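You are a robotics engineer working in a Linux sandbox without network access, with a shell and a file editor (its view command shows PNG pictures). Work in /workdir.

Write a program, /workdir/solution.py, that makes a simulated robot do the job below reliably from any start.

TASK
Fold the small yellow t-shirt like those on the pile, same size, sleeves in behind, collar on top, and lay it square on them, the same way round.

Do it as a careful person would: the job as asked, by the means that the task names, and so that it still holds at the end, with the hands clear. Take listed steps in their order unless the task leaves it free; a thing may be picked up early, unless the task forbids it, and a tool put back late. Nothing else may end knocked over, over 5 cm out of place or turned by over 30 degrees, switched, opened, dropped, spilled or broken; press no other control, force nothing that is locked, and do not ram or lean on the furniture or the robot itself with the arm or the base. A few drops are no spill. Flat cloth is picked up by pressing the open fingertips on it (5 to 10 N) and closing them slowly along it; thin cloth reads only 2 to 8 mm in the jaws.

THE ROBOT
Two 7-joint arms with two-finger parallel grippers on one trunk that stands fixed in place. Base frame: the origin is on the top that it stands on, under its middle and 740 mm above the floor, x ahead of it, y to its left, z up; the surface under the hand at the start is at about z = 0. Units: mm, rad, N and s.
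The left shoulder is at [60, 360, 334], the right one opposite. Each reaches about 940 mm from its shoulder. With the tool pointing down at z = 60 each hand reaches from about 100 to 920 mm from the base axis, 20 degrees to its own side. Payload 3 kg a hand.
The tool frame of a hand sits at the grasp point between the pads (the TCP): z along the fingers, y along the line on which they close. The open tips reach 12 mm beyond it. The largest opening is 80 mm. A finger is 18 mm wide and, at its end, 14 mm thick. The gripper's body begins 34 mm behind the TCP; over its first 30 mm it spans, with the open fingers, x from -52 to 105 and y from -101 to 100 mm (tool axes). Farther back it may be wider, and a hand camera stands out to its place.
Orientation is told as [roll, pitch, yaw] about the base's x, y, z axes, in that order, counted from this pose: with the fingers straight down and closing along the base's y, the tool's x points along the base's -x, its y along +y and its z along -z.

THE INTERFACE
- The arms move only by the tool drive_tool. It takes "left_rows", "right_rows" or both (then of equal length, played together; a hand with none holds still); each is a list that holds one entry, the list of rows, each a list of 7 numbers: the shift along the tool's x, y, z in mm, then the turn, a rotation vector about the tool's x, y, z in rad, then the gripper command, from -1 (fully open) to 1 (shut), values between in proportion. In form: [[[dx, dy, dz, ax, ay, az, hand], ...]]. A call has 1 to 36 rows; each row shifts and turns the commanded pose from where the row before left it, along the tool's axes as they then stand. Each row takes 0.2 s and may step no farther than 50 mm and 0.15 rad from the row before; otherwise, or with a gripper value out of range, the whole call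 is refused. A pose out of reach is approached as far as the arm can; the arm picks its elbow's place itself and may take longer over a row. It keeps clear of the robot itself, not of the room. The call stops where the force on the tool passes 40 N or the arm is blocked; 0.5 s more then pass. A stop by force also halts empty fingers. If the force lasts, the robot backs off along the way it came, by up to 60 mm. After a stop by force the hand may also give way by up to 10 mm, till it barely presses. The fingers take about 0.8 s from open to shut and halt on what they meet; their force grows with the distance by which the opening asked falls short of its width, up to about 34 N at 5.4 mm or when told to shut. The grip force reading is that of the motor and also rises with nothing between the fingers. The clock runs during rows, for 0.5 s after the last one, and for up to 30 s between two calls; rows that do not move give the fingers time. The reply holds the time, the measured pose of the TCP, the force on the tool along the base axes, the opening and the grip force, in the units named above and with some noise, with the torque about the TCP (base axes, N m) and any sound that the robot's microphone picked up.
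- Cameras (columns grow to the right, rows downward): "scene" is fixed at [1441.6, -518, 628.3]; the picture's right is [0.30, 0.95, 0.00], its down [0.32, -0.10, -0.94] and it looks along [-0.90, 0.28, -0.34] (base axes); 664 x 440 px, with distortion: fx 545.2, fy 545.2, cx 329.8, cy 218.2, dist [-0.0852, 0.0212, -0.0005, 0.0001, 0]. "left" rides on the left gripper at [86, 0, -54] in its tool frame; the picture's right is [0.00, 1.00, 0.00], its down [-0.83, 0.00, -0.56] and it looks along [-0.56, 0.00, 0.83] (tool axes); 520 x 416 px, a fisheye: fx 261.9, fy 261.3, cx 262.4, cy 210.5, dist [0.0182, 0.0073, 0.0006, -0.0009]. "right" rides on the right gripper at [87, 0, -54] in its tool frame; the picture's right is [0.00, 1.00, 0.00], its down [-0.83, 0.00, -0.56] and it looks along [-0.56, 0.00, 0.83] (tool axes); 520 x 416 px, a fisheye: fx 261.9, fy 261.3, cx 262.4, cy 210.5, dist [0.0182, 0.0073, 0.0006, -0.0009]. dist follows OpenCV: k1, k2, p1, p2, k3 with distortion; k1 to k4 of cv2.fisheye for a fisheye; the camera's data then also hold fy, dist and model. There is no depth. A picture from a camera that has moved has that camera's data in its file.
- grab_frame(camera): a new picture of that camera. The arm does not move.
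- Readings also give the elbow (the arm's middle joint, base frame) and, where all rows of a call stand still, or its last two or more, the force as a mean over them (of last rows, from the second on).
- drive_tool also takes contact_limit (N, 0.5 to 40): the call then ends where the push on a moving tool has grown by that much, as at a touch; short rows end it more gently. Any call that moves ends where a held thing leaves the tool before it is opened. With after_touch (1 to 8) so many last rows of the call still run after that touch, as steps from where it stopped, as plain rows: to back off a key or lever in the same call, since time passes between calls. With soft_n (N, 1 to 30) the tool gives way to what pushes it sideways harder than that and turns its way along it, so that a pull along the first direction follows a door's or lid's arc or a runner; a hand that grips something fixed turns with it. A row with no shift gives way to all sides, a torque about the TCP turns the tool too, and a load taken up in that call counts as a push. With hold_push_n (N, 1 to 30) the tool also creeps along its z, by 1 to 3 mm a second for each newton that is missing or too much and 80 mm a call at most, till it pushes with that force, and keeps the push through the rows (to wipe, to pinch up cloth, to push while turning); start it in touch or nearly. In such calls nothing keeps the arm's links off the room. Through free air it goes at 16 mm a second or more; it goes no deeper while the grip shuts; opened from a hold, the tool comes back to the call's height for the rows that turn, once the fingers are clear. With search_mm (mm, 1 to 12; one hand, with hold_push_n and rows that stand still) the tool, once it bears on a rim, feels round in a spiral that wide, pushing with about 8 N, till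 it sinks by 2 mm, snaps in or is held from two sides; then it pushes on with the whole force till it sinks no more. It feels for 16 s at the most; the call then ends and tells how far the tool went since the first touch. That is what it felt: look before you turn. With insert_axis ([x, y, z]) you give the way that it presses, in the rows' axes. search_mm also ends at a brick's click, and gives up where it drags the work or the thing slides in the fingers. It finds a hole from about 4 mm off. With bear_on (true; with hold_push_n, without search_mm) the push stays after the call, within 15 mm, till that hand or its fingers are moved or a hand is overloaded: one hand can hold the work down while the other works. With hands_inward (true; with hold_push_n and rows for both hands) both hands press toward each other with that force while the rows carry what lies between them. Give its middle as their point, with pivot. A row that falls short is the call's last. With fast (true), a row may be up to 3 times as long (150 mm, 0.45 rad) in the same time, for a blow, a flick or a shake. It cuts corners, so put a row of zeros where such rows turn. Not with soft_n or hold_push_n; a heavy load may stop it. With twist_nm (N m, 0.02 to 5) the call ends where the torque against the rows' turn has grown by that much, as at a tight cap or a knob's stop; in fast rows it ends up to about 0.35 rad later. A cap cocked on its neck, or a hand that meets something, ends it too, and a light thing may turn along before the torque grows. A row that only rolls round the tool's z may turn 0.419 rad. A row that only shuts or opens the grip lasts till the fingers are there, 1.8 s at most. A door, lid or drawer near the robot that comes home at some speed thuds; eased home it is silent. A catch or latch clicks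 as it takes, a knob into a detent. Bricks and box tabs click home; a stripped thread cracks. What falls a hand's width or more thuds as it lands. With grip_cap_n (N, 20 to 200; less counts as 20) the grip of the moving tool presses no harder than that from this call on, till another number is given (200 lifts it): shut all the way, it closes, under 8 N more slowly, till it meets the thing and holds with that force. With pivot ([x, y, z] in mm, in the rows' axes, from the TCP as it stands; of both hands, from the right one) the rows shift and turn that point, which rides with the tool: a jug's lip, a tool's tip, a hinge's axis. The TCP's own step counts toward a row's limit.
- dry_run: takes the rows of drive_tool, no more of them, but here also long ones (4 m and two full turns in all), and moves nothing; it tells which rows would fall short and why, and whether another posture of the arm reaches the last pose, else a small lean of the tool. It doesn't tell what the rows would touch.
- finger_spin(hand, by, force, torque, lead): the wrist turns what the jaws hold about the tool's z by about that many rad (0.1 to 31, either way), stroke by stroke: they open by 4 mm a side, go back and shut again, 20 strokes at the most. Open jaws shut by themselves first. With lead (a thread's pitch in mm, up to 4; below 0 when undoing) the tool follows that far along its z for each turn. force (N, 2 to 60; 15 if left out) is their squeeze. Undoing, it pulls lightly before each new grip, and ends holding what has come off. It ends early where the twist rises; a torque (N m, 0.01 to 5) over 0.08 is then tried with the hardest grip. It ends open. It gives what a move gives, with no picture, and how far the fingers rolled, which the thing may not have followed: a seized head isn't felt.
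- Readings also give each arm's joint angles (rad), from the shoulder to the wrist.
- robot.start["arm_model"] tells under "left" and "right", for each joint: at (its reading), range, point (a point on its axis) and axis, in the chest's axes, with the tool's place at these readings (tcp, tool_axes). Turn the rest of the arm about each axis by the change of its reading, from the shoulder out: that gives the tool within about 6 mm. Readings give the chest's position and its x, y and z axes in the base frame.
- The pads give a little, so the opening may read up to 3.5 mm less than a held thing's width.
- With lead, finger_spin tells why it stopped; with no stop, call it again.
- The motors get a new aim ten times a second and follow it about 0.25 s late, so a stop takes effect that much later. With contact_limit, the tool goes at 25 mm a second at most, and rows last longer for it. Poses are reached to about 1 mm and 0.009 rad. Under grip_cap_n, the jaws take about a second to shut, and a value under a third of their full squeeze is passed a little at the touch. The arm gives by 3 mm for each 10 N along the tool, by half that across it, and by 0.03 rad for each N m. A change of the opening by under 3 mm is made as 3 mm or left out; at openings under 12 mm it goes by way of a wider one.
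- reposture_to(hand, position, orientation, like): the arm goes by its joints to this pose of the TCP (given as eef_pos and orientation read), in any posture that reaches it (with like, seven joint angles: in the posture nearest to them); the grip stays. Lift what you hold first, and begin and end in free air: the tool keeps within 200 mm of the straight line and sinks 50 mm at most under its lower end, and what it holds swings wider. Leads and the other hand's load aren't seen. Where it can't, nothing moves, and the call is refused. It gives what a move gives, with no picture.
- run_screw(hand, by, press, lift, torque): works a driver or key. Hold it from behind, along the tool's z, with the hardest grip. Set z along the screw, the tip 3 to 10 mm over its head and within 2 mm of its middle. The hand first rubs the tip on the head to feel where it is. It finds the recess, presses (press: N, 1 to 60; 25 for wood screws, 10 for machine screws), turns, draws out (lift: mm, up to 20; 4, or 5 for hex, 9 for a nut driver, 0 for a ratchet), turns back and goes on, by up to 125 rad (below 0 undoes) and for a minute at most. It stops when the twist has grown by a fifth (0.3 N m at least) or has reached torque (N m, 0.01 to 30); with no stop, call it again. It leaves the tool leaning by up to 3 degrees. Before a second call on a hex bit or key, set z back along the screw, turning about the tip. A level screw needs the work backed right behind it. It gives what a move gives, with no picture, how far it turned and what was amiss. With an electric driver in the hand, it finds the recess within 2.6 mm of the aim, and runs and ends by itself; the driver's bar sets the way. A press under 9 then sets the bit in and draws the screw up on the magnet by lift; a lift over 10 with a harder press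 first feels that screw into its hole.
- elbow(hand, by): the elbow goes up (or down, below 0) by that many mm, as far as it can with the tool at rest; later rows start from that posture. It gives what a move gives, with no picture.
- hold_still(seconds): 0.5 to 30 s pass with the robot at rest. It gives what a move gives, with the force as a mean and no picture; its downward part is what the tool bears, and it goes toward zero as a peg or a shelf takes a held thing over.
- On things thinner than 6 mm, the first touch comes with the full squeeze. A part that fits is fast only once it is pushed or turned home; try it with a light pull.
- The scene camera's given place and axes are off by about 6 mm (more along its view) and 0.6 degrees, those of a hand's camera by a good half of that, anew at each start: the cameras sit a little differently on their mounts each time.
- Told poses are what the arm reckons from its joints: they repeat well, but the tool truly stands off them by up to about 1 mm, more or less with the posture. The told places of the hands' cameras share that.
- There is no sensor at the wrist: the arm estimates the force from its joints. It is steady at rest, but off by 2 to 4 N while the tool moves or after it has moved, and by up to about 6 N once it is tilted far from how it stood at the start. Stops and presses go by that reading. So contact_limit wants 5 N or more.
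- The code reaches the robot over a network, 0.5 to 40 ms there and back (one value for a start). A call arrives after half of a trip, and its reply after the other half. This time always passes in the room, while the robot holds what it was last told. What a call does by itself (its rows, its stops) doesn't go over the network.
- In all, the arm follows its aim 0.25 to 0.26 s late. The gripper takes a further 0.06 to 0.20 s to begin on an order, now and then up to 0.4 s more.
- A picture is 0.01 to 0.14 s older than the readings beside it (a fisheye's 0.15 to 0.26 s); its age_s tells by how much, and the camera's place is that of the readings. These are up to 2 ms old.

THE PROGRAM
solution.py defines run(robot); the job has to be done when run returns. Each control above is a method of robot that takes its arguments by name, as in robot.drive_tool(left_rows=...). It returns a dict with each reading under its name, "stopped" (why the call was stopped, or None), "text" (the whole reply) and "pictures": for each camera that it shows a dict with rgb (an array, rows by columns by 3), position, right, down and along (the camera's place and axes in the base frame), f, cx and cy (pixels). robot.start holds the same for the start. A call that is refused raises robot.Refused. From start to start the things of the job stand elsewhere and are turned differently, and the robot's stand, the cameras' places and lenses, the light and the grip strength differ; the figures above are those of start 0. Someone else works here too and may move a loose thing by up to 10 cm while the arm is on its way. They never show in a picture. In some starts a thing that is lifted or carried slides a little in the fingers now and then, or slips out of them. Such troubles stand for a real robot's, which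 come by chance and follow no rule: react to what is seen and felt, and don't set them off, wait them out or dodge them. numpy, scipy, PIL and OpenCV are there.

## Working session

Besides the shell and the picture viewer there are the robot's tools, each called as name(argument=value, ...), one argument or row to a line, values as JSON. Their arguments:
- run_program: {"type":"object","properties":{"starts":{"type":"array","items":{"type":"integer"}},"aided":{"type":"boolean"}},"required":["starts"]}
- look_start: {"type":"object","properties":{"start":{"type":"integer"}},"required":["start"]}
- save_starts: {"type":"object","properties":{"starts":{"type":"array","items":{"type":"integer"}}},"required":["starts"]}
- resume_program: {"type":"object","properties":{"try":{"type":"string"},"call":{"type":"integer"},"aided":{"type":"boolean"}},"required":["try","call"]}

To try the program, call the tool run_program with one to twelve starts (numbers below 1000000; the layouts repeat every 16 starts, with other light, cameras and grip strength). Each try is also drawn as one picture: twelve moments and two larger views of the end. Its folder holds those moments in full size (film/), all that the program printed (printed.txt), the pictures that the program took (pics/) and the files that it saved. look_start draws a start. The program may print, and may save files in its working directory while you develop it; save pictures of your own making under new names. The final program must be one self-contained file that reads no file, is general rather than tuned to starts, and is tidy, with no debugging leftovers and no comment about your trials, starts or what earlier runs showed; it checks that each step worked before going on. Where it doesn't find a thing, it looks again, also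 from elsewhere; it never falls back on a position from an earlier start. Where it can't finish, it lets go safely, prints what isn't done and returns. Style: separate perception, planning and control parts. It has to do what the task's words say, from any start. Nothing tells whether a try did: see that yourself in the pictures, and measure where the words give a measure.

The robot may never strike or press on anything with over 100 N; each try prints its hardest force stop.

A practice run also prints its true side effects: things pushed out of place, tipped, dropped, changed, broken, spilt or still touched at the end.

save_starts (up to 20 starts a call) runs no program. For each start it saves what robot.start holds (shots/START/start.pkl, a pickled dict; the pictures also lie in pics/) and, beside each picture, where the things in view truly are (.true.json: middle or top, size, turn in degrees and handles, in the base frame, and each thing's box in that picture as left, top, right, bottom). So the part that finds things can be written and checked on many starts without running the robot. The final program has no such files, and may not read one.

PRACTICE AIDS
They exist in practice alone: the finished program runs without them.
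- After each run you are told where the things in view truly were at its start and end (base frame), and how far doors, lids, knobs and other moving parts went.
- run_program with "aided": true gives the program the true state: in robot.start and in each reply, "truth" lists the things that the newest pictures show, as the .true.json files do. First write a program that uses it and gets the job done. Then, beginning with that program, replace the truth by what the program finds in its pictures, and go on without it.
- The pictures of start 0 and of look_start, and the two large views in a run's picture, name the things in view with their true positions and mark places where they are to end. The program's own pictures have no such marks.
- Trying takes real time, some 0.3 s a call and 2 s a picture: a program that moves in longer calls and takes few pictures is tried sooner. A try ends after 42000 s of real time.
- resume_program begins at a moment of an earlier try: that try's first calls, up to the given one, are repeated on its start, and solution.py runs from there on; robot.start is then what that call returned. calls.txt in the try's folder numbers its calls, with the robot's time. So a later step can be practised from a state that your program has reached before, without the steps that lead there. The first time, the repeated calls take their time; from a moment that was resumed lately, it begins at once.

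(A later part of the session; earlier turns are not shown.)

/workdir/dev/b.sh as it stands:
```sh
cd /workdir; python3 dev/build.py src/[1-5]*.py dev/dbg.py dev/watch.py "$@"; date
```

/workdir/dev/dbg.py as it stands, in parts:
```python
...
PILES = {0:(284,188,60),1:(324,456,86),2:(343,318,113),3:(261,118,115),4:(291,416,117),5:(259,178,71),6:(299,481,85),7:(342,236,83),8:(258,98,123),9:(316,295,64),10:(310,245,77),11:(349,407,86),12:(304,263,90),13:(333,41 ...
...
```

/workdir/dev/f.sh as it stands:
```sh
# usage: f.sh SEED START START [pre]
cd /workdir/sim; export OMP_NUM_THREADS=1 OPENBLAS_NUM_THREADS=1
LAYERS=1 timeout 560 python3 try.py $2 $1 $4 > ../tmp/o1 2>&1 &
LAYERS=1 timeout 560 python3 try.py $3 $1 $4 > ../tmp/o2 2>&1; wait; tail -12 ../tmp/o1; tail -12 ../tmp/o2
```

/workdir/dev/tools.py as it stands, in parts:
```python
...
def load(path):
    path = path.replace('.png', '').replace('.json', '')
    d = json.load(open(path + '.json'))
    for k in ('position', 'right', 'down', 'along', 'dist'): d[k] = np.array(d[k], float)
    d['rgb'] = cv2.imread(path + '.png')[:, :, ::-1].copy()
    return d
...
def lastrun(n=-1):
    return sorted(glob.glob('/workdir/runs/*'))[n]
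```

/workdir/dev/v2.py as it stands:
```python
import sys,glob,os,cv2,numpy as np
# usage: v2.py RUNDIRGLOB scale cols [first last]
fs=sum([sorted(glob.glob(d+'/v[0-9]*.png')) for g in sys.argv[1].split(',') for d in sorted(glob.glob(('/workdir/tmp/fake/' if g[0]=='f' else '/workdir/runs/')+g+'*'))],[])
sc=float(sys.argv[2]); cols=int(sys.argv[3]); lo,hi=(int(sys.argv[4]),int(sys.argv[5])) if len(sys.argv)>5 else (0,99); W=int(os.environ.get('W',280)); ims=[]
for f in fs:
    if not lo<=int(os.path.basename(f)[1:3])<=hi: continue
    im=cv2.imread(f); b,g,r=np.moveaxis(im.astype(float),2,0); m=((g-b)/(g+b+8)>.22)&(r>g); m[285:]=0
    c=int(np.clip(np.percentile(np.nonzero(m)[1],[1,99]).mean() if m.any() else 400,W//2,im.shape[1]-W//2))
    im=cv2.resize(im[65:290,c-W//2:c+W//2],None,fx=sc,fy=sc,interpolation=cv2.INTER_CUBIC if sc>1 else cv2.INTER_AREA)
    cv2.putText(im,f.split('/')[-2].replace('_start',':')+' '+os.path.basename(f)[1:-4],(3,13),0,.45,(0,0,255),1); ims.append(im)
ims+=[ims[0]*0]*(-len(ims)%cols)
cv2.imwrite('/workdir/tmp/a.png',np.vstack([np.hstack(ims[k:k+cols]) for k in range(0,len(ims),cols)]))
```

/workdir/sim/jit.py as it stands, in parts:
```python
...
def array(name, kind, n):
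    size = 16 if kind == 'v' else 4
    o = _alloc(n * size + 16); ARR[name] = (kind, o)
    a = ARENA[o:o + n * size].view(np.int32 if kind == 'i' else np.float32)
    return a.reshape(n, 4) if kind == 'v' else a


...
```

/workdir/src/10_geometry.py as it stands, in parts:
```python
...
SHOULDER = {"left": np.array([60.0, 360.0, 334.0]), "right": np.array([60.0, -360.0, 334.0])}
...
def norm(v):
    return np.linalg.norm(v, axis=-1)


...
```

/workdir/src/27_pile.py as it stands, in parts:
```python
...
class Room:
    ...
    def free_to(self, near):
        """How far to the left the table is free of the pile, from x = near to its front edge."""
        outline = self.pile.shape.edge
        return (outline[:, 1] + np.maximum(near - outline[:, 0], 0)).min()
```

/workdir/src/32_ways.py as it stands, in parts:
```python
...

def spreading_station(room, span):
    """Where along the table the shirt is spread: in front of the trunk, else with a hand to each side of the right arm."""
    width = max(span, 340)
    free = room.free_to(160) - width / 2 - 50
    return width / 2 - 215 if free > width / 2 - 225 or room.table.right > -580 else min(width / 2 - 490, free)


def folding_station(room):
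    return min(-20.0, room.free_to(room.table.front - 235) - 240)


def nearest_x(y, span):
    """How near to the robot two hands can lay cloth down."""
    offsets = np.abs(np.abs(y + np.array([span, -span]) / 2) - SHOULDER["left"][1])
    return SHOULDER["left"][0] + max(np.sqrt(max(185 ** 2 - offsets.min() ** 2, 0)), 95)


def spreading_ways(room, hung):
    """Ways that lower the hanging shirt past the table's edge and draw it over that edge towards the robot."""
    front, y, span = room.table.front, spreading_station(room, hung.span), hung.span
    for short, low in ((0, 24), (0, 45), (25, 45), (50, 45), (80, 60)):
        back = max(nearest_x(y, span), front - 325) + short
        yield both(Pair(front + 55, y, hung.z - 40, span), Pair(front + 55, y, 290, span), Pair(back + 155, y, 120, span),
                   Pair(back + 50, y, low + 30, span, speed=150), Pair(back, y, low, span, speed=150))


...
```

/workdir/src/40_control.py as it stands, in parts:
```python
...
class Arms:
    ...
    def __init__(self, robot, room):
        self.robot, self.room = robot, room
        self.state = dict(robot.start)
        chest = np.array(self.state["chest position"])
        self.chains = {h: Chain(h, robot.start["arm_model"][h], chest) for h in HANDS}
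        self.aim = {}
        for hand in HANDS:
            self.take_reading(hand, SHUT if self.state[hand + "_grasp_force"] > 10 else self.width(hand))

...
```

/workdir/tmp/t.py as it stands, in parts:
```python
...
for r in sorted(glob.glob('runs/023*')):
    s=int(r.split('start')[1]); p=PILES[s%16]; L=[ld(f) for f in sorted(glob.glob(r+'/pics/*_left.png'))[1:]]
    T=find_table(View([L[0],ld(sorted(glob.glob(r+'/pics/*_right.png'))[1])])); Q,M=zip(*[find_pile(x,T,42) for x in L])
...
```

View /workdir/tmp/a.png

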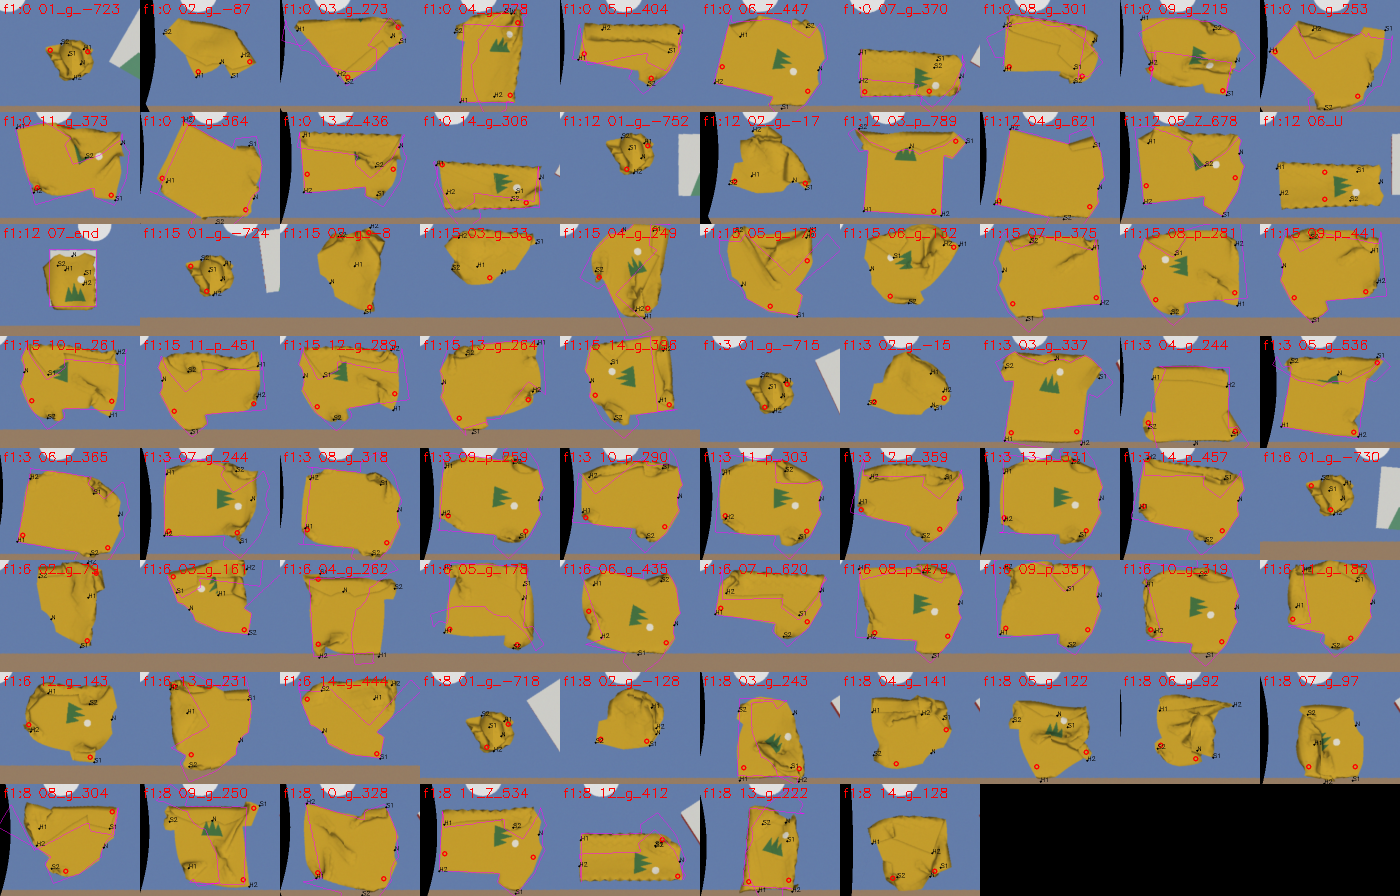

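```bash
cd /workdir && python3 - <<'E'
s=open('src/32_ways.py').read()
i=s.index('def spreading_station'); j=s.index('def folding_station')
k=s.index('def nearest_x'); l=s.index('def spreading_ways')
s=s[:i]+'''def nearest_x(room, y, span):
    """How near to the robot the two hands draw the cloth: as near as the arms' feet allow and the shirt needs."""
    offset = np.abs(np.abs(y + np.array([span, -span]) / 2) - SHOULDER["left"][1]).min()
    return max(SHOULDER["left"][0] + np.sqrt(max(200 ** 2 - offset ** 2, 105 ** 2)), room.table.front - 330)


def spreading_station(room, span):
    """Where along the table the shirt can be drawn farthest from the edge, clear of the pile."""
    half = max(span / 2 + 50, 210)
    places = np.arange(min(room.free_to(160) - half, 0), -400, -5)
    return min(places, key=lambda y: nearest_x(room, y, span) - 0.02 * y + 3 * max(-230 - y - span / 2, 0)
               + 3 * max(room.table.right + half - y, 0), default=-400.0)


'''+s[j:k]+s[l:]
s=s.replace("back = max(nearest_x(y, span), front - 325) + short","back = nearest_x(room, y, span) + short")
open('src/32_ways.py','w').write(s)
E
cat > dev/x1.py <<'E'

MAX_STACKINGS, MAX_STEPS = 1, 11


def setup():
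    global SPLAY
    SPLAY = .4 if START % 16 in (4, 0) else .22
E
bash dev/b.sh dev/x1.py; bash dev/f.sh 2 12 6; bash dev/f.sh 2 8 4;  grep -h "plan\|anew" tmp/fake/f2_*/log.txt | grep -v level | cut -c1-150 | head -30
```

```text
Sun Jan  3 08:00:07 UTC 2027
call 124 drive [175.  69.  19.] [477.  46.  42.] ['left joints [ 1.2   0.32 -0.22  2.81 -1.18 -0.02  2.09]']
call 125 drive [175.  69.  19.] [477.  46.  16.] ['left joints [ 1.2   0.32 -0.22  2.81 -1.18 -0.02  2.09]']
call 126 drive [175.  69.  18.] [477.  46.  14.] ['left joints [ 1.21  0.32 -0.23  2.81 -1.19 -0.03  2.1 ]']
Not done: the shirt does not lie folded on the pile real 24
calls 141 time 262 real 24
Not done: the shirt does not lie folded on the pile real 20
calls 147 time 256 real 20
Not done: the shirt is on the pile, but its edges are off real 22
calls 154 time 274 real 22
Not done: the shirt is on the pile, but its edges are off real 17
calls 152 time 264 real 17
   ~ plan 1.00  r limit 23/25 [ 182. -523.   24.] [-0.2  0.2 -0.6  3.  -0.   0.4 -2.3]
   ~ plan 0.86  r limit 21/23 [ 182. -523.   45.] [ 0.2  0.1 -0.8  3.  -0.6  0.6 -1.6]
Starting this step anew: the fingers did not get hold of the cloth
   ~ plan 0.83  r limit 19/20 [ 258. -333.   24.] [ 0.7  0.2 -0.5  3.   0.6  0.5 -2. ]
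   ~ plan 0.90  r limit 0/10 [ 258. -333.   24.] [ 0.6  0.2 -0.4  3.   0.8  0.4 -2.2]
   ~ plan 1.03  r limit 24/25 [ 182. -520.   24.] [-0.3  0.2 -0.5  3.   0.   0.3 -2.4]
   ~ plan 0.90  r limit 22/24 [ 203. -500.   24.] [-0.2  0.2 -0.4  3.   0.1  0.4 -2.4]
```

run_program(
  starts=[0,4,6,8,12,15],
  aided=true,
)

```text
start 0: the program ran to its end; ended at 353 s after 144 calls; force stops 1, the hardest at 40 N; side effects: none; picture: runs/024_start0/film.png
truly, at the start (base frame, mm): small yellow t-shirt middle [346.0, -113.0, 22.0], its own corners (two of the hem, then the upper outer ends) [[400.0, -99.0, 3.0], [341.0, -118.0, 2.0], [326.0, -46.0, 1.0], [368.0, -234.0, 2.0]], the middle of its top edge [295.0, -138.0, 2.0], 22% lying open
truly, at the end (base frame, mm): small yellow t-shirt middle [231.0, -372.0, 10.0], its own corners (two of the hem, then the upper outer ends) [[377.0, -227.0, 2.0], [204.0, -202.0, 7.0], [166.0, -549.0, 19.0], [248.0, -383.0, 18.0]], the middle of its top edge [235.0, -553.0, 2.0], 45% lying open; folded white t-shirt middle [284.0, 188.0, 31.0], turned 60.0 degrees; folded red t-shirt middle [281.0, 195.0, 10.0], turned 57.0 degrees
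Not done: the shirt does not lie folded on the pile real 2209

start 4: the program ran to its end; ended at 222 s after 108 calls; force stops 0; side effects: none; picture: runs/024_start4/film.png
truly, at the start (base frame, mm): small yellow t-shirt middle [319.0, 73.0, 22.0], its own corners (two of the hem, then the upper outer ends) [[369.0, 98.0, 3.0], [315.0, 67.0, 2.0], [284.0, 134.0, 1.0], [367.0, -40.0, 2.0]], the middle of its top edge [274.0, 37.0, 2.0], 22% lying open; folded white t-shirt middle [291.0, 416.0, 31.0], turned 117.0 degrees; folded red t-shirt middle [279.0, 422.0, 10.0], turned 115.0 degrees
truly, at the end (base frame, mm): small yellow t-shirt middle [309.0, 424.0, 58.0], its own corners (two of the hem, then the upper outer ends) [[252.0, 385.0, 48.0], [224.0, 405.0, 56.0], [283.0, 354.0, 65.0], [243.0, 415.0, 54.0]], the middle of its top edge [214.0, 363.0, 43.0], 28% lying open; folded white t-shirt middle [291.0, 416.0, 31.0], turned 117.0 degrees; folded red t-shirt middle [279.0, 422.0, 10.0], turned 115.0 degrees
The shirt lies folded on the pile. real 1357

start 6: the program ran to its end; ended at 319 s after 139 calls; force stops 0; side effects: none; picture: runs/024_start6/film.png
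truly, at the start (base frame, mm): small yellow t-shirt middle [280.0, 208.0, 22.0], its own corners (two of the hem, then the upper outer ends) [[330.0, 232.0, 3.0], [276.0, 202.0, 2.0], [247.0, 270.0, 1.0], [326.0, 94.0, 2.0]], the middle of its top edge [235.0, 172.0, 2.0], 22% lying open; folded white t-shirt middle [299.0, 481.0, 31.0], turned 85.0 degrees; folded red t-shirt middle [289.0, 494.0, 10.0], turned 82.0 degrees
truly, at the end (base frame, mm): small yellow t-shirt middle [269.0, -57.0, 6.0], its own corners (two of the hem, then the upper outer ends) [[481.0, -220.0, -6.0], [471.0, 103.0, 11.0], [146.0, 170.0, 11.0], [247.0, -229.0, 1.0]], the middle of its top edge [218.0, -63.0, 6.0], 73% lying open; folded white t-shirt middle [299.0, 481.0, 31.0], turned 85.0 degrees; folded red t-shirt middle [289.0, 494.0, 10.0], turned 82.0 degrees
Not done: the shirt does not lie folded on the pile real 2120

start 8: the program ran to its end; ended at 286 s after 135 calls; force stops 0; side effects: none; picture: runs/024_start8/film.png
truly, at the start (base frame, mm): small yellow t-shirt middle [351.0, -195.0, 22.0], its own corners (two of the hem, then the upper outer ends) [[405.0, -182.0, 3.0], [346.0, -200.0, 2.0], [331.0, -128.0, 1.0], [372.0, -316.0, 2.0]], the middle of its top edge [300.0, -220.0, 2.0], 22% lying open; folded white t-shirt middle [258.0, 98.0, 31.0], turned 123.0 degrees; folded red t-shirt middle [246.0, 103.0, 10.0], turned 121.0 degrees
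truly, at the end (base frame, mm): small yellow t-shirt middle [321.0, -351.0, 6.0], its own corners (two of the hem, then the upper outer ends) [[264.0, -319.0, 1.0], [107.0, -222.0, 5.0], [182.0, -521.0, 15.0], [548.0, -314.0, -54.0]], the middle of its top edge [410.0, -506.0, 2.0], 64% lying open; folded white t-shirt middle [258.0, 98.0, 31.0], turned 123.0 degrees; folded red t-shirt middle [246.0, 103.0, 10.0], turned 121.0 degrees
Not done: the shirt does not lie folded on the pile real 1741

start 12: the program ran to its end; ended at 188 s after 86 calls; force stops 0; side effects: none; picture: runs/024_start12/film.png
truly, at the start (base frame, mm): small yellow t-shirt middle [258.0, 17.0, 22.0], its own corners (two of the hem, then the upper outer ends) [[305.0, 46.0, 3.0], [255.0, 11.0, 2.0], [218.0, 74.0, 1.0], [316.0, -92.0, 2.0]], the middle of its top edge [217.0, -24.0, 2.0], 22% lying open; folded white t-shirt middle [304.0, 263.0, 31.0], turned 90.0 degrees; folded red t-shirt middle [294.0, 272.0, 10.0], turned 87.0 degrees
truly, at the end (base frame, mm): small yellow t-shirt middle [316.0, 250.0, 54.0], its own corners (two of the hem, then the upper outer ends) [[222.0, 164.0, 43.0], [224.0, 308.0, 55.0], [261.0, 246.0, 47.0], [252.0, 247.0, 50.0]], the middle of its top edge [208.0, 255.0, 47.0], 30% lying open; folded white t-shirt middle [304.0, 263.0, 31.0], turned 90.0 degrees; folded red t-shirt middle [294.0, 272.0, 10.0], turned 87.0 degrees
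Not done: the shirt is on the pile, but its size is off; the shirt is on the pile, but its edges are off real 1154

start 15: the program ran to its end; ended at 305 s after 153 calls; force stops 1, the hardest at 62 N; side effects: none; picture: runs/024_start15/film.png
truly, at the start (base frame, mm): small yellow t-shirt middle [297.0, 238.0, 22.0], its own corners (two of the hem, then the upper outer ends) [[352.0, 239.0, 3.0], [291.0, 234.0, 2.0], [291.0, 308.0, 1.0], [291.0, 115.0, 2.0]], the middle of its top edge [241.0, 224.0, 2.0], 22% lying open; folded white t-shirt middle [238.0, 542.0, 31.0], turned 98.0 degrees; folded red t-shirt middle [224.0, 543.0, 10.0], turned 95.0 degrees
truly, at the end (base frame, mm): small yellow t-shirt middle [294.0, 39.0, 20.0], its own corners (two of the hem, then the upper outer ends) [[249.0, -95.0, 2.0], [282.0, -22.0, 1.0], [293.0, 165.0, 1.0], [361.0, -88.0, 15.0]], the middle of its top edge [386.0, 123.0, 5.0], 30% lying open; folded white t-shirt middle [238.0, 542.0, 31.0], turned 98.0 degrees; folded red t-shirt middle [224.0, 543.0, 10.0], turned 95.0 degrees
Not done: the shirt does not lie folded on the pile real 1863
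```

```bash
cd /workdir; python3 dev/v2.py 024_start0,024_start4,024_start12 0.7 7; for s in 0 4 12; do echo == $s; grep -v "truth\|~ plan\|let go\|LOOK\|stretched\|nip" runs/024_start$s/log.txt | cut -c1-260 | sed 's/np.float64//g'; done
```

```text
== 0
table 508.0 -892.0 free 66.0 stations -339 -174
  spread taut None span 117 angle 58 score -547
   !! #14 stopped in row 1 (left hand): the held thing left the tool; the commanded pose is now the measured one [425.1, -236.6, 480.1] [423.1, -441.1, 480.8]
Starting this step anew: stopped in row 1 (left hand): the held thing left the tool; the commanded pose is now the measured one
  spread taut None span 257 angle 113 score -392
  spread taut None span 419 angle 110 score 384
  spread taut 301 span 275 angle 172 score 703
  spread taut None span 296 angle 85 score 563
  spread taut 301 span 271 angle 193 score 389
  spread taut None span 188 angle 96 score 288
  spread taut 301 span 300 angle 171 score 394
  Z taut 368 span 365 angle 96 score 786
   !! #118 stopped in row 23 (left hand): the force on the tool passed its limit at 40 N (the readings are from after the stop); th [321.9, 163.1, 51.8] [400.8, -266.3, 440.0]
   pile [287. 184.] -29.7 215.0 178.0 41 true (284, 188, 60)
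   STRIP {'length': 1.11, 'width': 0.44, 'tapers': 0.42, 'sticks': 1.0, 'print': 0.35, 'collar': 1.47} ((443.0), (195.0), array([190., 182., 180., 182., 184.]), 'collar', (-22.0), 'print', array([-34.,  -5.]), 'at', array([ 373., 
  spread taut None span 415 angle 75 score 342
  spread taut 318 span 318 angle 87 score 354
Not done: the shirt does not lie folded on the pile
== 4
table 514.0 -696.0 free 293.0 stations 0 -20
  spread taut None span 113 angle 73 score -585
   !! #13 stopped in row 4 (right hand): the held thing left the tool; the commanded pose is now the measured one [401.5, 87.1, 135.6] [369.3, -22.6, 135.0]
Starting this step anew: stopped in row 4 (right hand): the held thing left the tool; the commanded pose is now the measured one
  spread taut None span 338 angle 99 score -123
  spread taut None span 386 angle 40 score 285
  spread taut None span 253 angle 161 score 619
  spread taut 350 span 347 angle 78 score 607
  Z taut 374 span 374 angle 93 score 591
   pile [299. 412.] 28.9 213.0 175.0 45 true (291, 416, 117)
   STRIP {'length': 0.77, 'width': 0.56, 'tapers': 0.42, 'sticks': 0.86, 'print': 0.45, 'collar': 0.2} ((434.0), (178.0), array([168., 162., 164., 168., 172.]), 'collar', (-3.0), 'print', array([-37.,  -7.]), 'at', array([393., -1
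  U span 104 angle 0
   ~ elbow left t 205.7 [-0.1, -0.2, -0.4, 2.4, 0.6, 1.4, -1.8]
   ~ elbow right t 207.1 [0.8, 0.8, 0.3, 1.4, -0.2, 0.2, -1.0]
   stacked #104 t=214.9 real=1352
   FINAL {'is turned': 0.51, 'size is': 0.77, 'edges are': 0.66, 'sticks out': 0.35, 'is not': 0.7, 'collar is': 0.05}
   size 221 x 192 widths [193. 192. 186. 181. 168. 163.] fill 0.887 bulge 4 collar -1 turn 3.5 from [-106. -101.] to [118.  92.]
The shirt lies folded on the pile.
== 12
table 516.0 -788.0 free 172.0 stations -333 -68
  spread taut None span 119 angle 78 score -569
   !! #19 stopped in row 1 (right hand): the held thing left the tool; the commanded pose is now the measured one [430.7, -223.2, 479.9] [430.5, -444.0, 479.0]
Starting this step anew: stopped in row 1 (right hand): the held thing left the tool; the commanded pose is now the measured one
  spread taut None span 349 angle 100 score -108
  spread taut None span 319 angle 104 score 200
  Z taut 372 span 372 angle 106 score 701
   pile [309. 262.] 0.8 214.0 178.0 45 true (304, 263, 90)
   STRIP {'length': 0.9, 'width': 0.12, 'tapers': 0.42, 'sticks': 0.8, 'print': 0.0, 'collar': 0.0} ((437.0), (183.0), array([178., 170., 170., 174., 176.]), 'collar', (0.0), 'print', array([-34.,  -0.]), 'at', array([389., -80.])
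  U span 110 angle 180
   ~ elbow left t 171.9 [0.4, -0.4, -0.3, 2.5, -0.1, 0.9, -1.4]
   ~ elbow right t 173.2 [0.8, 0.5, 0.0, 1.5, 0.7, 1.1, -1.1]
   stacked #82 t=181.2 real=1148
   FINAL {'is turned': 0.24, 'size is': 2.09, 'edges are': 1.82, 'sticks out': 0.82, 'is not': 0.99, 'collar is': 0.36}
   size 218 x 228 widths [228. 226. 216. 204. 186. 175.] fill 0.842 bulge 11 collar 8 turn 1.6 from [-106. -127.] to [114. 101.]
Not done: the shirt is on the pile, but its size is off; the shirt is on the pile, but its edges are off
```

View /workdir/tmp/a.png

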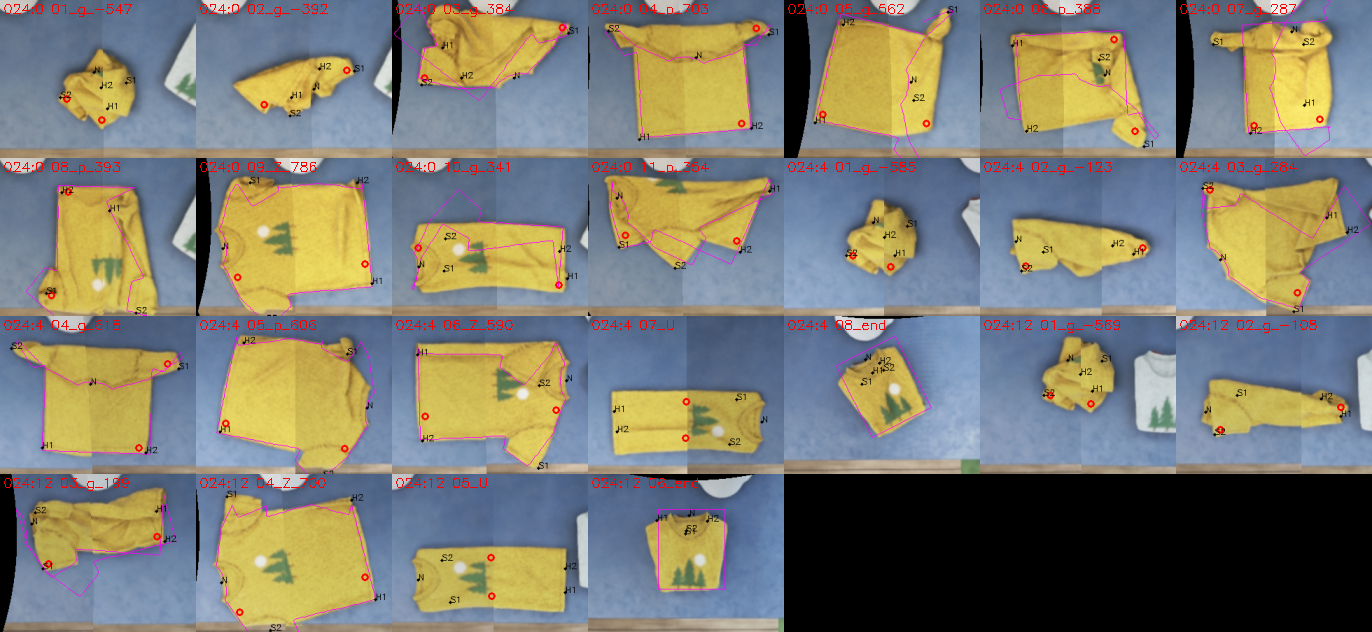

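```bash
cd /workdir && python3 dev/v2.py 024_start6,024_start8,024_start15 0.7 7; for s in 6 8 15; do echo == $s; grep -v "truth\|~ plan\|let go\|LOOK\|anew: stopped" runs/024_start$s/log.txt | sed 's/np.float64//g; s/real=[0-9]* //; s/F\[[^]]*\] //g; s/; the commanded pose is now the measured one//' | cut -c1-200 ; done
```

```text
== 6
table 470.0 -546.0 free 390.0 stations 0 -20
  spread taut None span 120 angle 70 score -535
   nip #13 t=23.0 l: [365, 220, 19] w5.1 r: [328, 108, 22] w1.6
   stretched 162 #15 t=27.0 l: [385, 97, 480] w4.9 r: [385, -97, 480] w1.6
  spread taut None span 276 angle 168 score 241
   nip #24 t=50.8 l: [168, 99, 18] w6.1 r: [438, 44, 18] w2.1
   stretched 307 #28 t=57.9 l: [385, 175, 480] w4.9 r: [384, -177, 479] w2.1
  spread taut None span 311 angle 165 score 364
   nip #37 t=82.6 l: [132, 145, 17] w7.4 r: [431, 65, 17] w6.0
   stretched 347 #41 t=89.7 l: [385, 194, 480] w6.6 r: [385, -194, 481] w3.5
  spread taut None span 292 angle -10 score 243
   nip #50 t=115.1 l: [434, 97, 15] w5.1 r: [147, 149, 19] w8.6
   stretched 309 #53 t=121.5 l: [385, 171, 480] w4.5 r: [384, -171, 480] w8.1
  spread taut None span 356 angle 122 score 305
   nip #63 t=144.3 l: [233, 184, 17] w3.6 r: [425, -116, 15] w4.0
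   stretched 372 #66 t=150.6 l: [384, 203, 480] w3.5 r: [386, -204, 480] w3.9
  spread taut None span 455 angle 121 score 576
   nip #75 t=170.8 l: [160, 205, 17] w4.3 r: [391, -186, 15] w3.6
   stretched 460 #77 t=175.0 l: [386, 241, 480] w4.2 r: [385, -240, 479] w3.6
  spread taut 360 span 327 angle 61 score 320
   nip #86 t=197.7 l: [382, 69, 16] w4.8 r: [223, -217, 18] w4.2
  spread taut None span 378 angle 45 score 159
   nip #96 t=219.8 l: [422, 91, 16] w3.6 r: [156, -178, 15] w3.6
   stretched 462 #101 t=226.2 l: [384, 241, 479] w3.5 r: [385, -240, 480] w3.6
  spread taut None span 420 angle 116 score 428
   nip #110 t=250.2 l: [216, -37, 14] w6.4 r: [396, -414, 14] w3.6
   stretched 451 #113 t=255.4 l: [385, 235, 480] w6.2 r: [384, -236, 480] w3.6
  spread taut None span 255 angle -13 score 349
   nip #123 t=280.6 l: [441, 134, 17] w5.6 r: [193, 189, 18] w7.5
   stretched 245 #125 t=286.4 l: [385, 140, 480] w3.5 r: [385, -142, 479] w6.4
  spread taut None span 295 angle 194 score 626
   nip #134 t=305.6 l: [146, -143, 18] w3.6 r: [432, -73, 18] w3.8
   stretched 311 #137 t=312.0 l: [386, 173, 479] w3.2 r: [384, -172, 480] w3.5
Not done: the shirt does not lie folded on the pile
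== 8
table 516.0 -900.0 free -26.0 stations -331 -240
  spread taut None span 160 angle 80 score -550
   nip #13 t=23.2 l: [414, -139, 22] w5.8 r: [382, -296, 21] w5.2
   stretched 237 #18 t=29.2 l: [430, -195, 479] w5.6 r: [430, -467, 480] w3.2
  spread taut None span 195 angle 117 score 294
   nip #28 t=54.9 l: [336, -141, 16] w4.2 r: [423, -316, 16] w5.6
   stretched 187 #30 t=58.6 l: [430, -220, 481] w4.2 r: [431, -440, 480] w3.2
  spread taut None span 236 angle 177 score 264
   nip #39 t=79.2 l: [249, -222, 16] w4.0 r: [487, -234, 16] w3.8
   stretched 227 #41 t=84.3 l: [431, -201, 480] w3.8 r: [431, -462, 479] w3.6
  spread taut None span 259 angle 171 score 243
   nip #51 t=110.8 l: [217, -221, 16] w5.6 r: [472, -257, 15] w2.2
   stretched 255 #54 t=116.8 l: [429, -179, 479] w4.0 r: [432, -484, 480] w2.2
  spread taut None span 361 angle 67 score 217
   nip #63 t=140.2 l: [486, -209, 16] w2.6 r: [345, -543, 16] w4.8
   stretched 431 #68 t=146.2 l: [430, -98, 480] w2.4 r: [431, -563, 479] w3.2
Starting this step anew: no two corners of the shirt are within reach
  spread taut 350 span 325 angle 129 score 440
   nip #81 t=172.8 l: [191, -71, 16] w4.4 r: [393, -326, 16] w4.0
  spread taut None span 404 angle 139 score 117
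   nip #91 t=194.3 l: [181, -171, 18] w4.2 r: [485, -435, 15] w3.4
   stretched 461 #95 t=200.1 l: [430, -90, 481] w4.0 r: [430, -572, 478] w3.2
  spread taut 350 span 315 angle 144 score 385
   nip #104 t=219.6 l: [176, -100, 16] w4.8 r: [430, -285, 15] w3.4
  spread taut None span 359 angle 145 score 91
   nip #114 t=243.8 l: [183, -167, 15] w4.4 r: [478, -375, 14] w3.4
   stretched 469 #120 t=251.1 l: [430, -88, 480] w4.2 r: [430, -575, 479] w3.2
  spread taut None span 293 angle 178 score 258
   nip #129 t=271.3 l: [116, -164, 15] w2.8 r: [409, -172, 16] w3.2
   stretched 326 #133 t=278.4 l: [431, -146, 480] w2.8 r: [431, -514, 480] w3.2
Not done: the shirt does not lie folded on the pile
== 15
table 466.0 -554.0 free 436.0 stations 0 -20
  spread taut None span 113 angle 46 score -559
   nip #13 t=18.7 l: [381, 213, 19] w3.8 r: [303, 130, 23] w1.8
   stretched 186 #16 t=23.5 l: [380, 110, 480] w3.8 r: [381, -110, 481] w1.8
  spread taut None span 295 angle 113 score 82
   nip #25 t=42.4 l: [162, 116, 19] w4.5 r: [277, -153, 16] w4.5
   stretched 364 #30 t=49.0 l: [382, 200, 479] w4.5 r: [381, -200, 480] w4.5
  spread taut None span 336 angle 116 score 319
   nip #39 t=71.8 l: [274, 206, 20] w2.4 r: [420, -96, 14] w5.9
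   stretched 368 #43 t=77.2 l: [380, 206, 480] w2.4 r: [381, -205, 480] w3.8
  spread taut 350 span 318 angle 81 score 267
   !! #52 stopped in row 2 (right hand): the force on the tool passed its limit at 62 N (the readings are from after the stop); th [357.6, 127.8, 15.5] [309.5, -185.5, 17.5]
   nip #52 t=96.4 l: [358, 128, 16] w3.8 r: [310, -186, 18] w3.5
  spread taut 350 span 318 angle 108 score 314
   nip #63 t=119.4 l: [282, 186, 17] w4.2 r: [377, -115, 15] w3.5
  Z taut 368 span 362 angle 111 score 437
   nip #73 t=144.7 l: [223, 194, 19] w4.9 r: [352, -143, 16] w3.8
Starting this step anew: the arms cannot follow the way safely
   pile [244. 536.] 8.6 216.0 178.0 46 true (238, 542, 98)
   STRIP {'length': 7.22, 'width': 14.05, 'tapers': 0.99, 'sticks': 1.08, 'print': 2.93, 'collar': 2.33} ((210.0), (413.0), array([400., 398., 406., 395., 383.]), 'collar', (-35.0), 'print', array([-4
  spread taut None span 347 angle 84 score 401
   nip #98 t=199.6 l: [288, 169, 17] w4.5 r: [255, -176, 18] w5.9
   !! #101 stopped in row 1 (right hand): the held thing left the tool [381.8, 198.7, 479.6] [381.0, -200.0, 479.7]
  spread taut None span 285 angle 117 score -53
   nip #112 t=228.1 l: [285, 164, 17] w4.5 r: [416, -88, 17] w4.2
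   !! #116 stopped in row 1 (left hand): the held thing left the tool [380.0, 180.6, 480.4] [382.2, -180.4, 479.1]
  spread taut None span 254 angle 79 score -481
   nip #127 t=259.6 l: [350, 85, 26] w7.7 r: [300, -163, 16] w5.2
   !! #131 stopped in row 1 (left hand): the held thing left the tool [381.1, 167.3, 479.5] [380.2, -166.2, 479.6]
  spread taut None span 181 angle 99 score -453
   nip #142 t=289.5 l: [308, 91, 22] w7.3 r: [337, -86, 21] w7.0
   !! #149 stopped in row 1 (right hand): the held thing left the tool [381.1, 167.7, 480.1] [379.4, -168.8, 479.2]
Not done: the shirt does not lie folded on the pile
```

View /workdir/tmp/a.png

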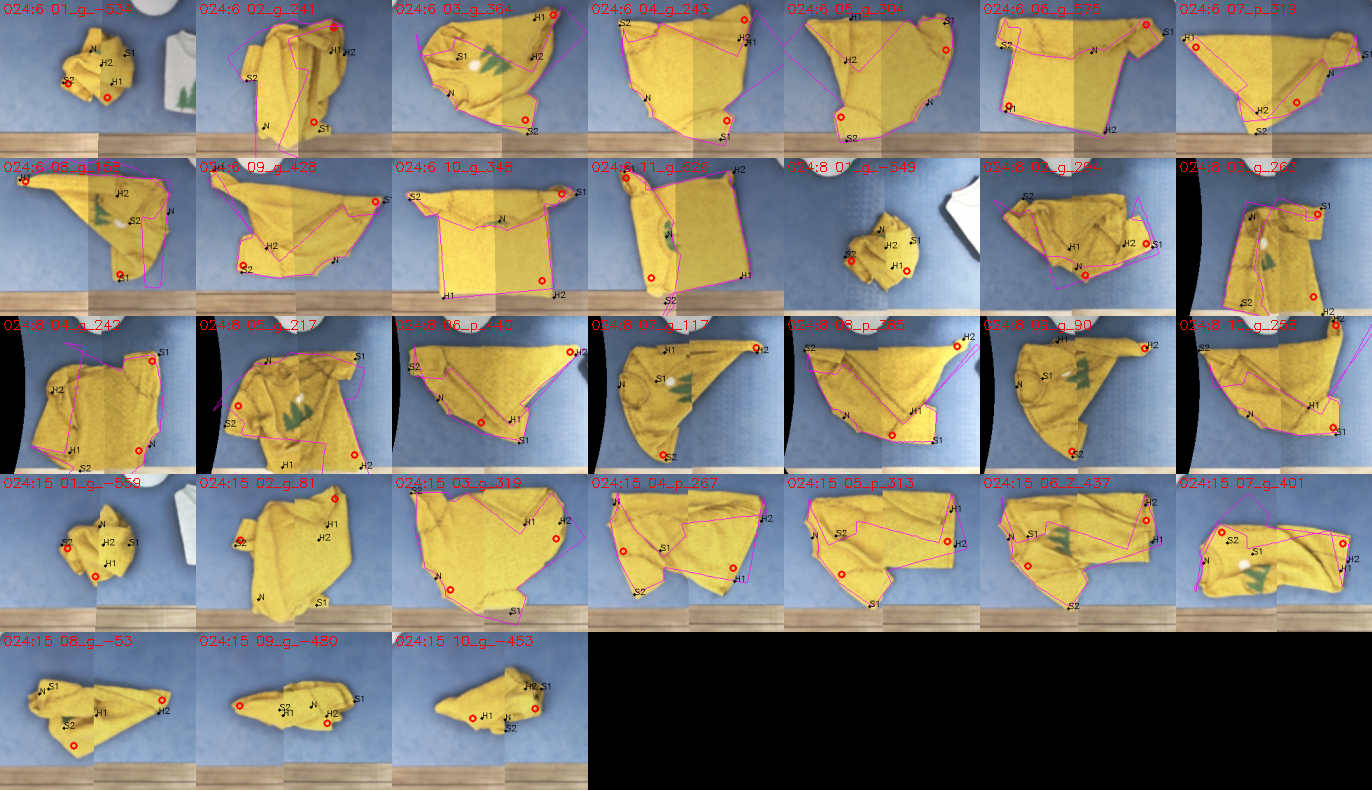

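```bash
cd /workdir && sed -n 99,102p runs/024_start15/calls.txt | cut -c1-300; grep -h stretched runs/024*/log.txt | sed 's/real=[0-9]* //; s/[lr]: \[[^]]*\] //g; s/#[0-9]* t=[0-9.]*//' | head -14; grep -B3 -A3 "cannot follow" runs/024_start15/log.txt | cut -c1-200;  grep -h "~ plan" runs/024*/log.txt | grep -v level | cut -c1-120; python3 dev/v2.py 024_start15 1.2 4 3 6
```

```text
99 202.7 s drive_tool
100 203.5 s drive_tool
101 204.6 s drive_tool
102 206.9 s drive_tool
   stretched 353  F[0.7, -3.9, -1.0] w4.3 F[-0.1, 3.3, -0.1] w6.6
   stretched 429  F[1.3, -6.3, -2.3] w5.0 F[-0.6, 4.5, -0.3] w4.0
   stretched 278  F[0.4, -5.1, -1.8] w8.2 F[-0.9, 4.6, 0.3] w3.3
   stretched 159  F[0.4, -8.0, -1.7] w5.0 F[-0.5, 7.1, -0.3] w3.3
   stretched 431  F[1.2, -4.6, 0.1] w7.9 F[0.3, 3.3, 0.7] w3.0
   stretched 336  F[-0.2, -4.7, -0.1] w8.0 F[0.8, 2.7, -1.7] w4.2
   stretched 337  F[-1.5, -4.6, -0.6] w4.4 F[2.8, 2.0, -3.3] w3.6
   stretched 186  F[2.5, -2.6, -0.5] w3.8 F[0.1, 4.7, -1.4] w1.8
   stretched 364  F[0.0, -1.5, 0.0] w4.5 F[-1.2, 3.8, 0.3] w4.5
   stretched 368  F[1.1, -4.1, 1.3] w2.4 F[-0.3, 8.4, -0.9] w3.8
   stretched 377  F[-0.7, -4.9, -1.6] w6.3 F[-0.1, 5.0, 0.2] w1.9
   stretched 435  F[-1.2, -7.5, 0.3] w3.4 F[-0.1, 8.8, -0.8] w3.3
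   stretched 322  F[0.9, -3.7, -0.3] w2.8 F[0.0, 4.1, -1.7] w3.9
   stretched 162  F[0.3, -3.5, -1.9] w4.9 F[0.6, 1.6, -0.7] w1.6
   truth [[283, 211, 2], [178, 191, 16], [267, -143, 12], [474, -28, 6]] neck [277, -199, 2] open 0.64 top 34.0
   nip #73 t=144.7 real=733 l: [223, 194, 19] F[2.0, 1.2, 4.3] w4.9 r: [352, -143, 16] F[-0.9, -2.4, 5.0] w3.8
   let go #75 t=154.1 real=810 l: [426, 165, 28] F[-0.9, 1.5, 1.6] w3.1 r: [426, -204, 27] F[-2.7, -0.3, 1.3] w3.8
Starting this step anew: the arms cannot follow the way safely
   let go #80 t=164.9 real=827 l: [350, 538, 440] F[0.4, 2.8, 1.7] w30.1 r: [400, -150, 440] F[-0.1, -0.4, 0.3] w29.7
   pile [244. 536.] 8.6 216.0 178.0 46 true (238, 542, 98)
LOOK 7 #94 t=186.0 real=842
   ~ plan 0.96  r limit 25/27 [ 178. -522.   24.] [-0.3  0.2 -0.5  3.   0.   0.4 -2.4]
   ~ plan 1.06  r limit 25/26 [ 206. -223.   24.] [ 0.   0.2  0.6  3.   0.5  0.3 -1.4]
   ~ plan 0.99  r limit 20/22 [ 191. -511.   24.] [-0.3  0.2 -0.5  3.  -0.   0.4 -2.3]
   ~ plan 1.02  r limit 22/24 [ 178. -526.   24.] [-0.3  0.2 -0.6  3.  -0.2  0.3 -2.2]
   ~ plan 0.92  r limit 21/23 [ 179. -520.   24.] [-0.3  0.2 -0.5  3.   0.   0.4 -2.4]
   ~ plan 0.81  r limit 0/7 [ 179. -520.   45.] [-0.   0.1 -0.7  3.  -0.5  0.6 -1.8]
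   ~ plan 1.04  r limit 31/32 [ 184. -518.   24.] [-0.2  0.2 -0.6  3.   0.1  0.3 -2.5]
   ~ plan 0.90  r limit 27/29 [ 184. -518.   45.] [ 0.3  0.1 -1.   3.  -0.6  0.6 -1.7]
   ~ plan 0.81  l limit 22/24 [165. 155.  24.] [ 0.4  0.2  0.6  3.   0.3  0.3 -0.9]
   ~ plan 1.12  r limit 25/26 [ 207. -496.   24.] [ 0.   0.2 -0.6  3.1 -0.4  0.3 -1.9]
   ~ plan 0.84  r limit 25/27 [ 207. -496.   45.] [ 0.3  0.1 -0.8  3.  -0.5  0.6 -1.6]
   ~ plan 1.01  r limit 22/24 [ 230. -465.   24.] [ 0.1  0.2 -0.6  3.  -0.1  0.4 -1.9]
   ~ plan 0.81  r limit 0/7 [ 252. -415.   24.] [-0.3  0.2 -0.   3.   0.6  0.5 -2.5]
```

View /workdir/tmp/a.png

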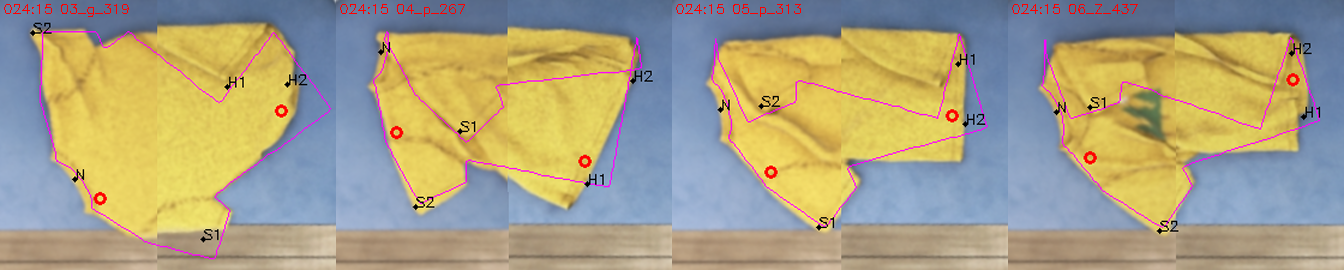

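```bash
cd /workdir && cat > dev/end.py <<'E'
import sys,cv2,json,glob,numpy as np
exec(open('/workdir/dev/dbg.py').read().split('\n')[[l.startswith('PILES') for l in open('/workdir/dev/dbg.py').read().split('\n')].index(True)])
ims=[]; W,Hh=int(sys.argv[3]) if len(sys.argv)>3 else 300,0
def crop(f,p,half,H):
    c=json.load(open(f[:-3]+'json')); im=cv2.imread(f)
    r=np.array(p,float)-c['position']; x,y,z=(r@c[k] for k in ('right','down','along'))
    s=1/z if 'scene' in f else np.arctan2(np.hypot(x,y),z)/np.hypot(x,y)
    if 'scene' in f: s*=1-.0852*((x*s)**2+(y*s)**2)
    u,v=x*s*c['f']+c['cx'],y*s*c['f']+c['cy']; k=W/2/(half*c['f']/np.linalg.norm(r))
    return cv2.warpAffine(im,np.array([[k,0,W/2-k*u],[0,k,H/2-k*v]]),(W,H),flags=cv2.INTER_CUBIC)
for d in sum([sorted(glob.glob('/workdir/runs/'+g+'*')) for g in sys.argv[1].split(',')],[]):
    p=PILES[int(d.split('start')[1])%16]; L=sorted(glob.glob(d+'/pics/*_left.png'))
    for f in sorted(glob.glob(d+'/pics/*_scene.png'))[1:]:
        g=[l for l in L if l>f]
        if not g: continue
        a=cv2.warpAffine(crop(g[0],(*p[:2],55),160,W),cv2.getRotationMatrix2D((W/2,W/2),270-p[2],1),(W,W))
        im=np.vstack([a,crop(f,(*p[:2],45),175,W*3//5)]); cv2.putText(im,d.split('/')[-1],(3,13),0,.45,(0,0,255),1); ims.append(im)
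cols=int(sys.argv[2]); ims+=[ims[0]*0]*(-len(ims)%cols)
cv2.imwrite('/workdir/tmp/a.png',np.vstack([np.hstack(ims[k:k+cols]) for k in range(0,len(ims),cols)]))
E
python3 dev/end.py 024 2 380; for s in 4 12; do grep -A8 "  U span" runs/024_start$s/log.txt | grep -v elbow| cut -c1-170; done; grep -h -B1 "left the tool" runs/024_start{0,4,12}/log.txt | grep nip
```

```text
  U span 104 angle 0
   truth [[362, -228, 2], [420, -221, 1], [329, 122, 6], [457, 102, 2]] neck [392, 194, 2] open 0.49 top 23.0
   nip #96 t=197.0 real=1086 l: [438, -24, 19] F[0.2, 2.5, 6.6] w6.3 r: [332, -22, 17] F[0.7, -1.5, 6.8] w6.3
   let go #102 t=213.2 real=1336 l: [362, 506, 77] F[-1.7, 1.7, -1.3] w5.4 r: [412, 415, 77] F[-0.8, 0.6, -0.3] w4.6
   stacked #104 t=214.9 real=1352
   FINAL {'is turned': 0.51, 'size is': 0.77, 'edges are': 0.66, 'sticks out': 0.35, 'is not': 0.7, 'collar is': 0.05}
   size 221 x 192 widths [193. 192. 186. 181. 168. 163.] fill 0.887 bulge 4 collar -1 turn 3.5 from [-106. -101.] to [118.  92.]
  U span 110 angle 180
   truth [[428, 136, 2], [360, 136, 2], [455, -191, 3], [336, -217, 6]] neck [393, -285, 2] open 0.52 top 25.0
   nip #74 t=163.5 real=937 l: [328, -78, 18] F[0.1, 0.3, 4.1] w6.5 r: [440, -75, 19] F[0.1, 0.5, 8.0] w6.7
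   let go #80 t=179.1 real=1122 l: [410, 318, 76] F[-1.0, -0.7, 2.0] w4.2 r: [411, 208, 77] F[-1.9, -1.8, 2.1] w5.9
   stacked #82 t=181.2 real=1148
   FINAL {'is turned': 0.24, 'size is': 2.09, 'edges are': 1.82, 'sticks out': 0.82, 'is not': 0.99, 'collar is': 0.36}
   size 218 x 228 widths [228. 226. 216. 204. 186. 175.] fill 0.842 bulge 11 collar 8 turn 1.6 from [-106. -127.] to [114. 101.]
   nip #12 t=22.4 real=119 l: [432, -115, 20] F[0.5, -0.4, 0.8] w4.0 r: [372, -213, 22] F[-1.3, 1.4, 5.5] w2.0
   nip #12 t=20.0 real=109 l: [398, 87, 21] F[0.0, 0.9, 2.6] w4.3 r: [367, -20, 23] F[-0.8, -0.3, 4.3] w1.8
   nip #16 t=30.8 real=214 r: [315, -75, 22] F[-0.8, 0.1, 4.2] w2.5
```

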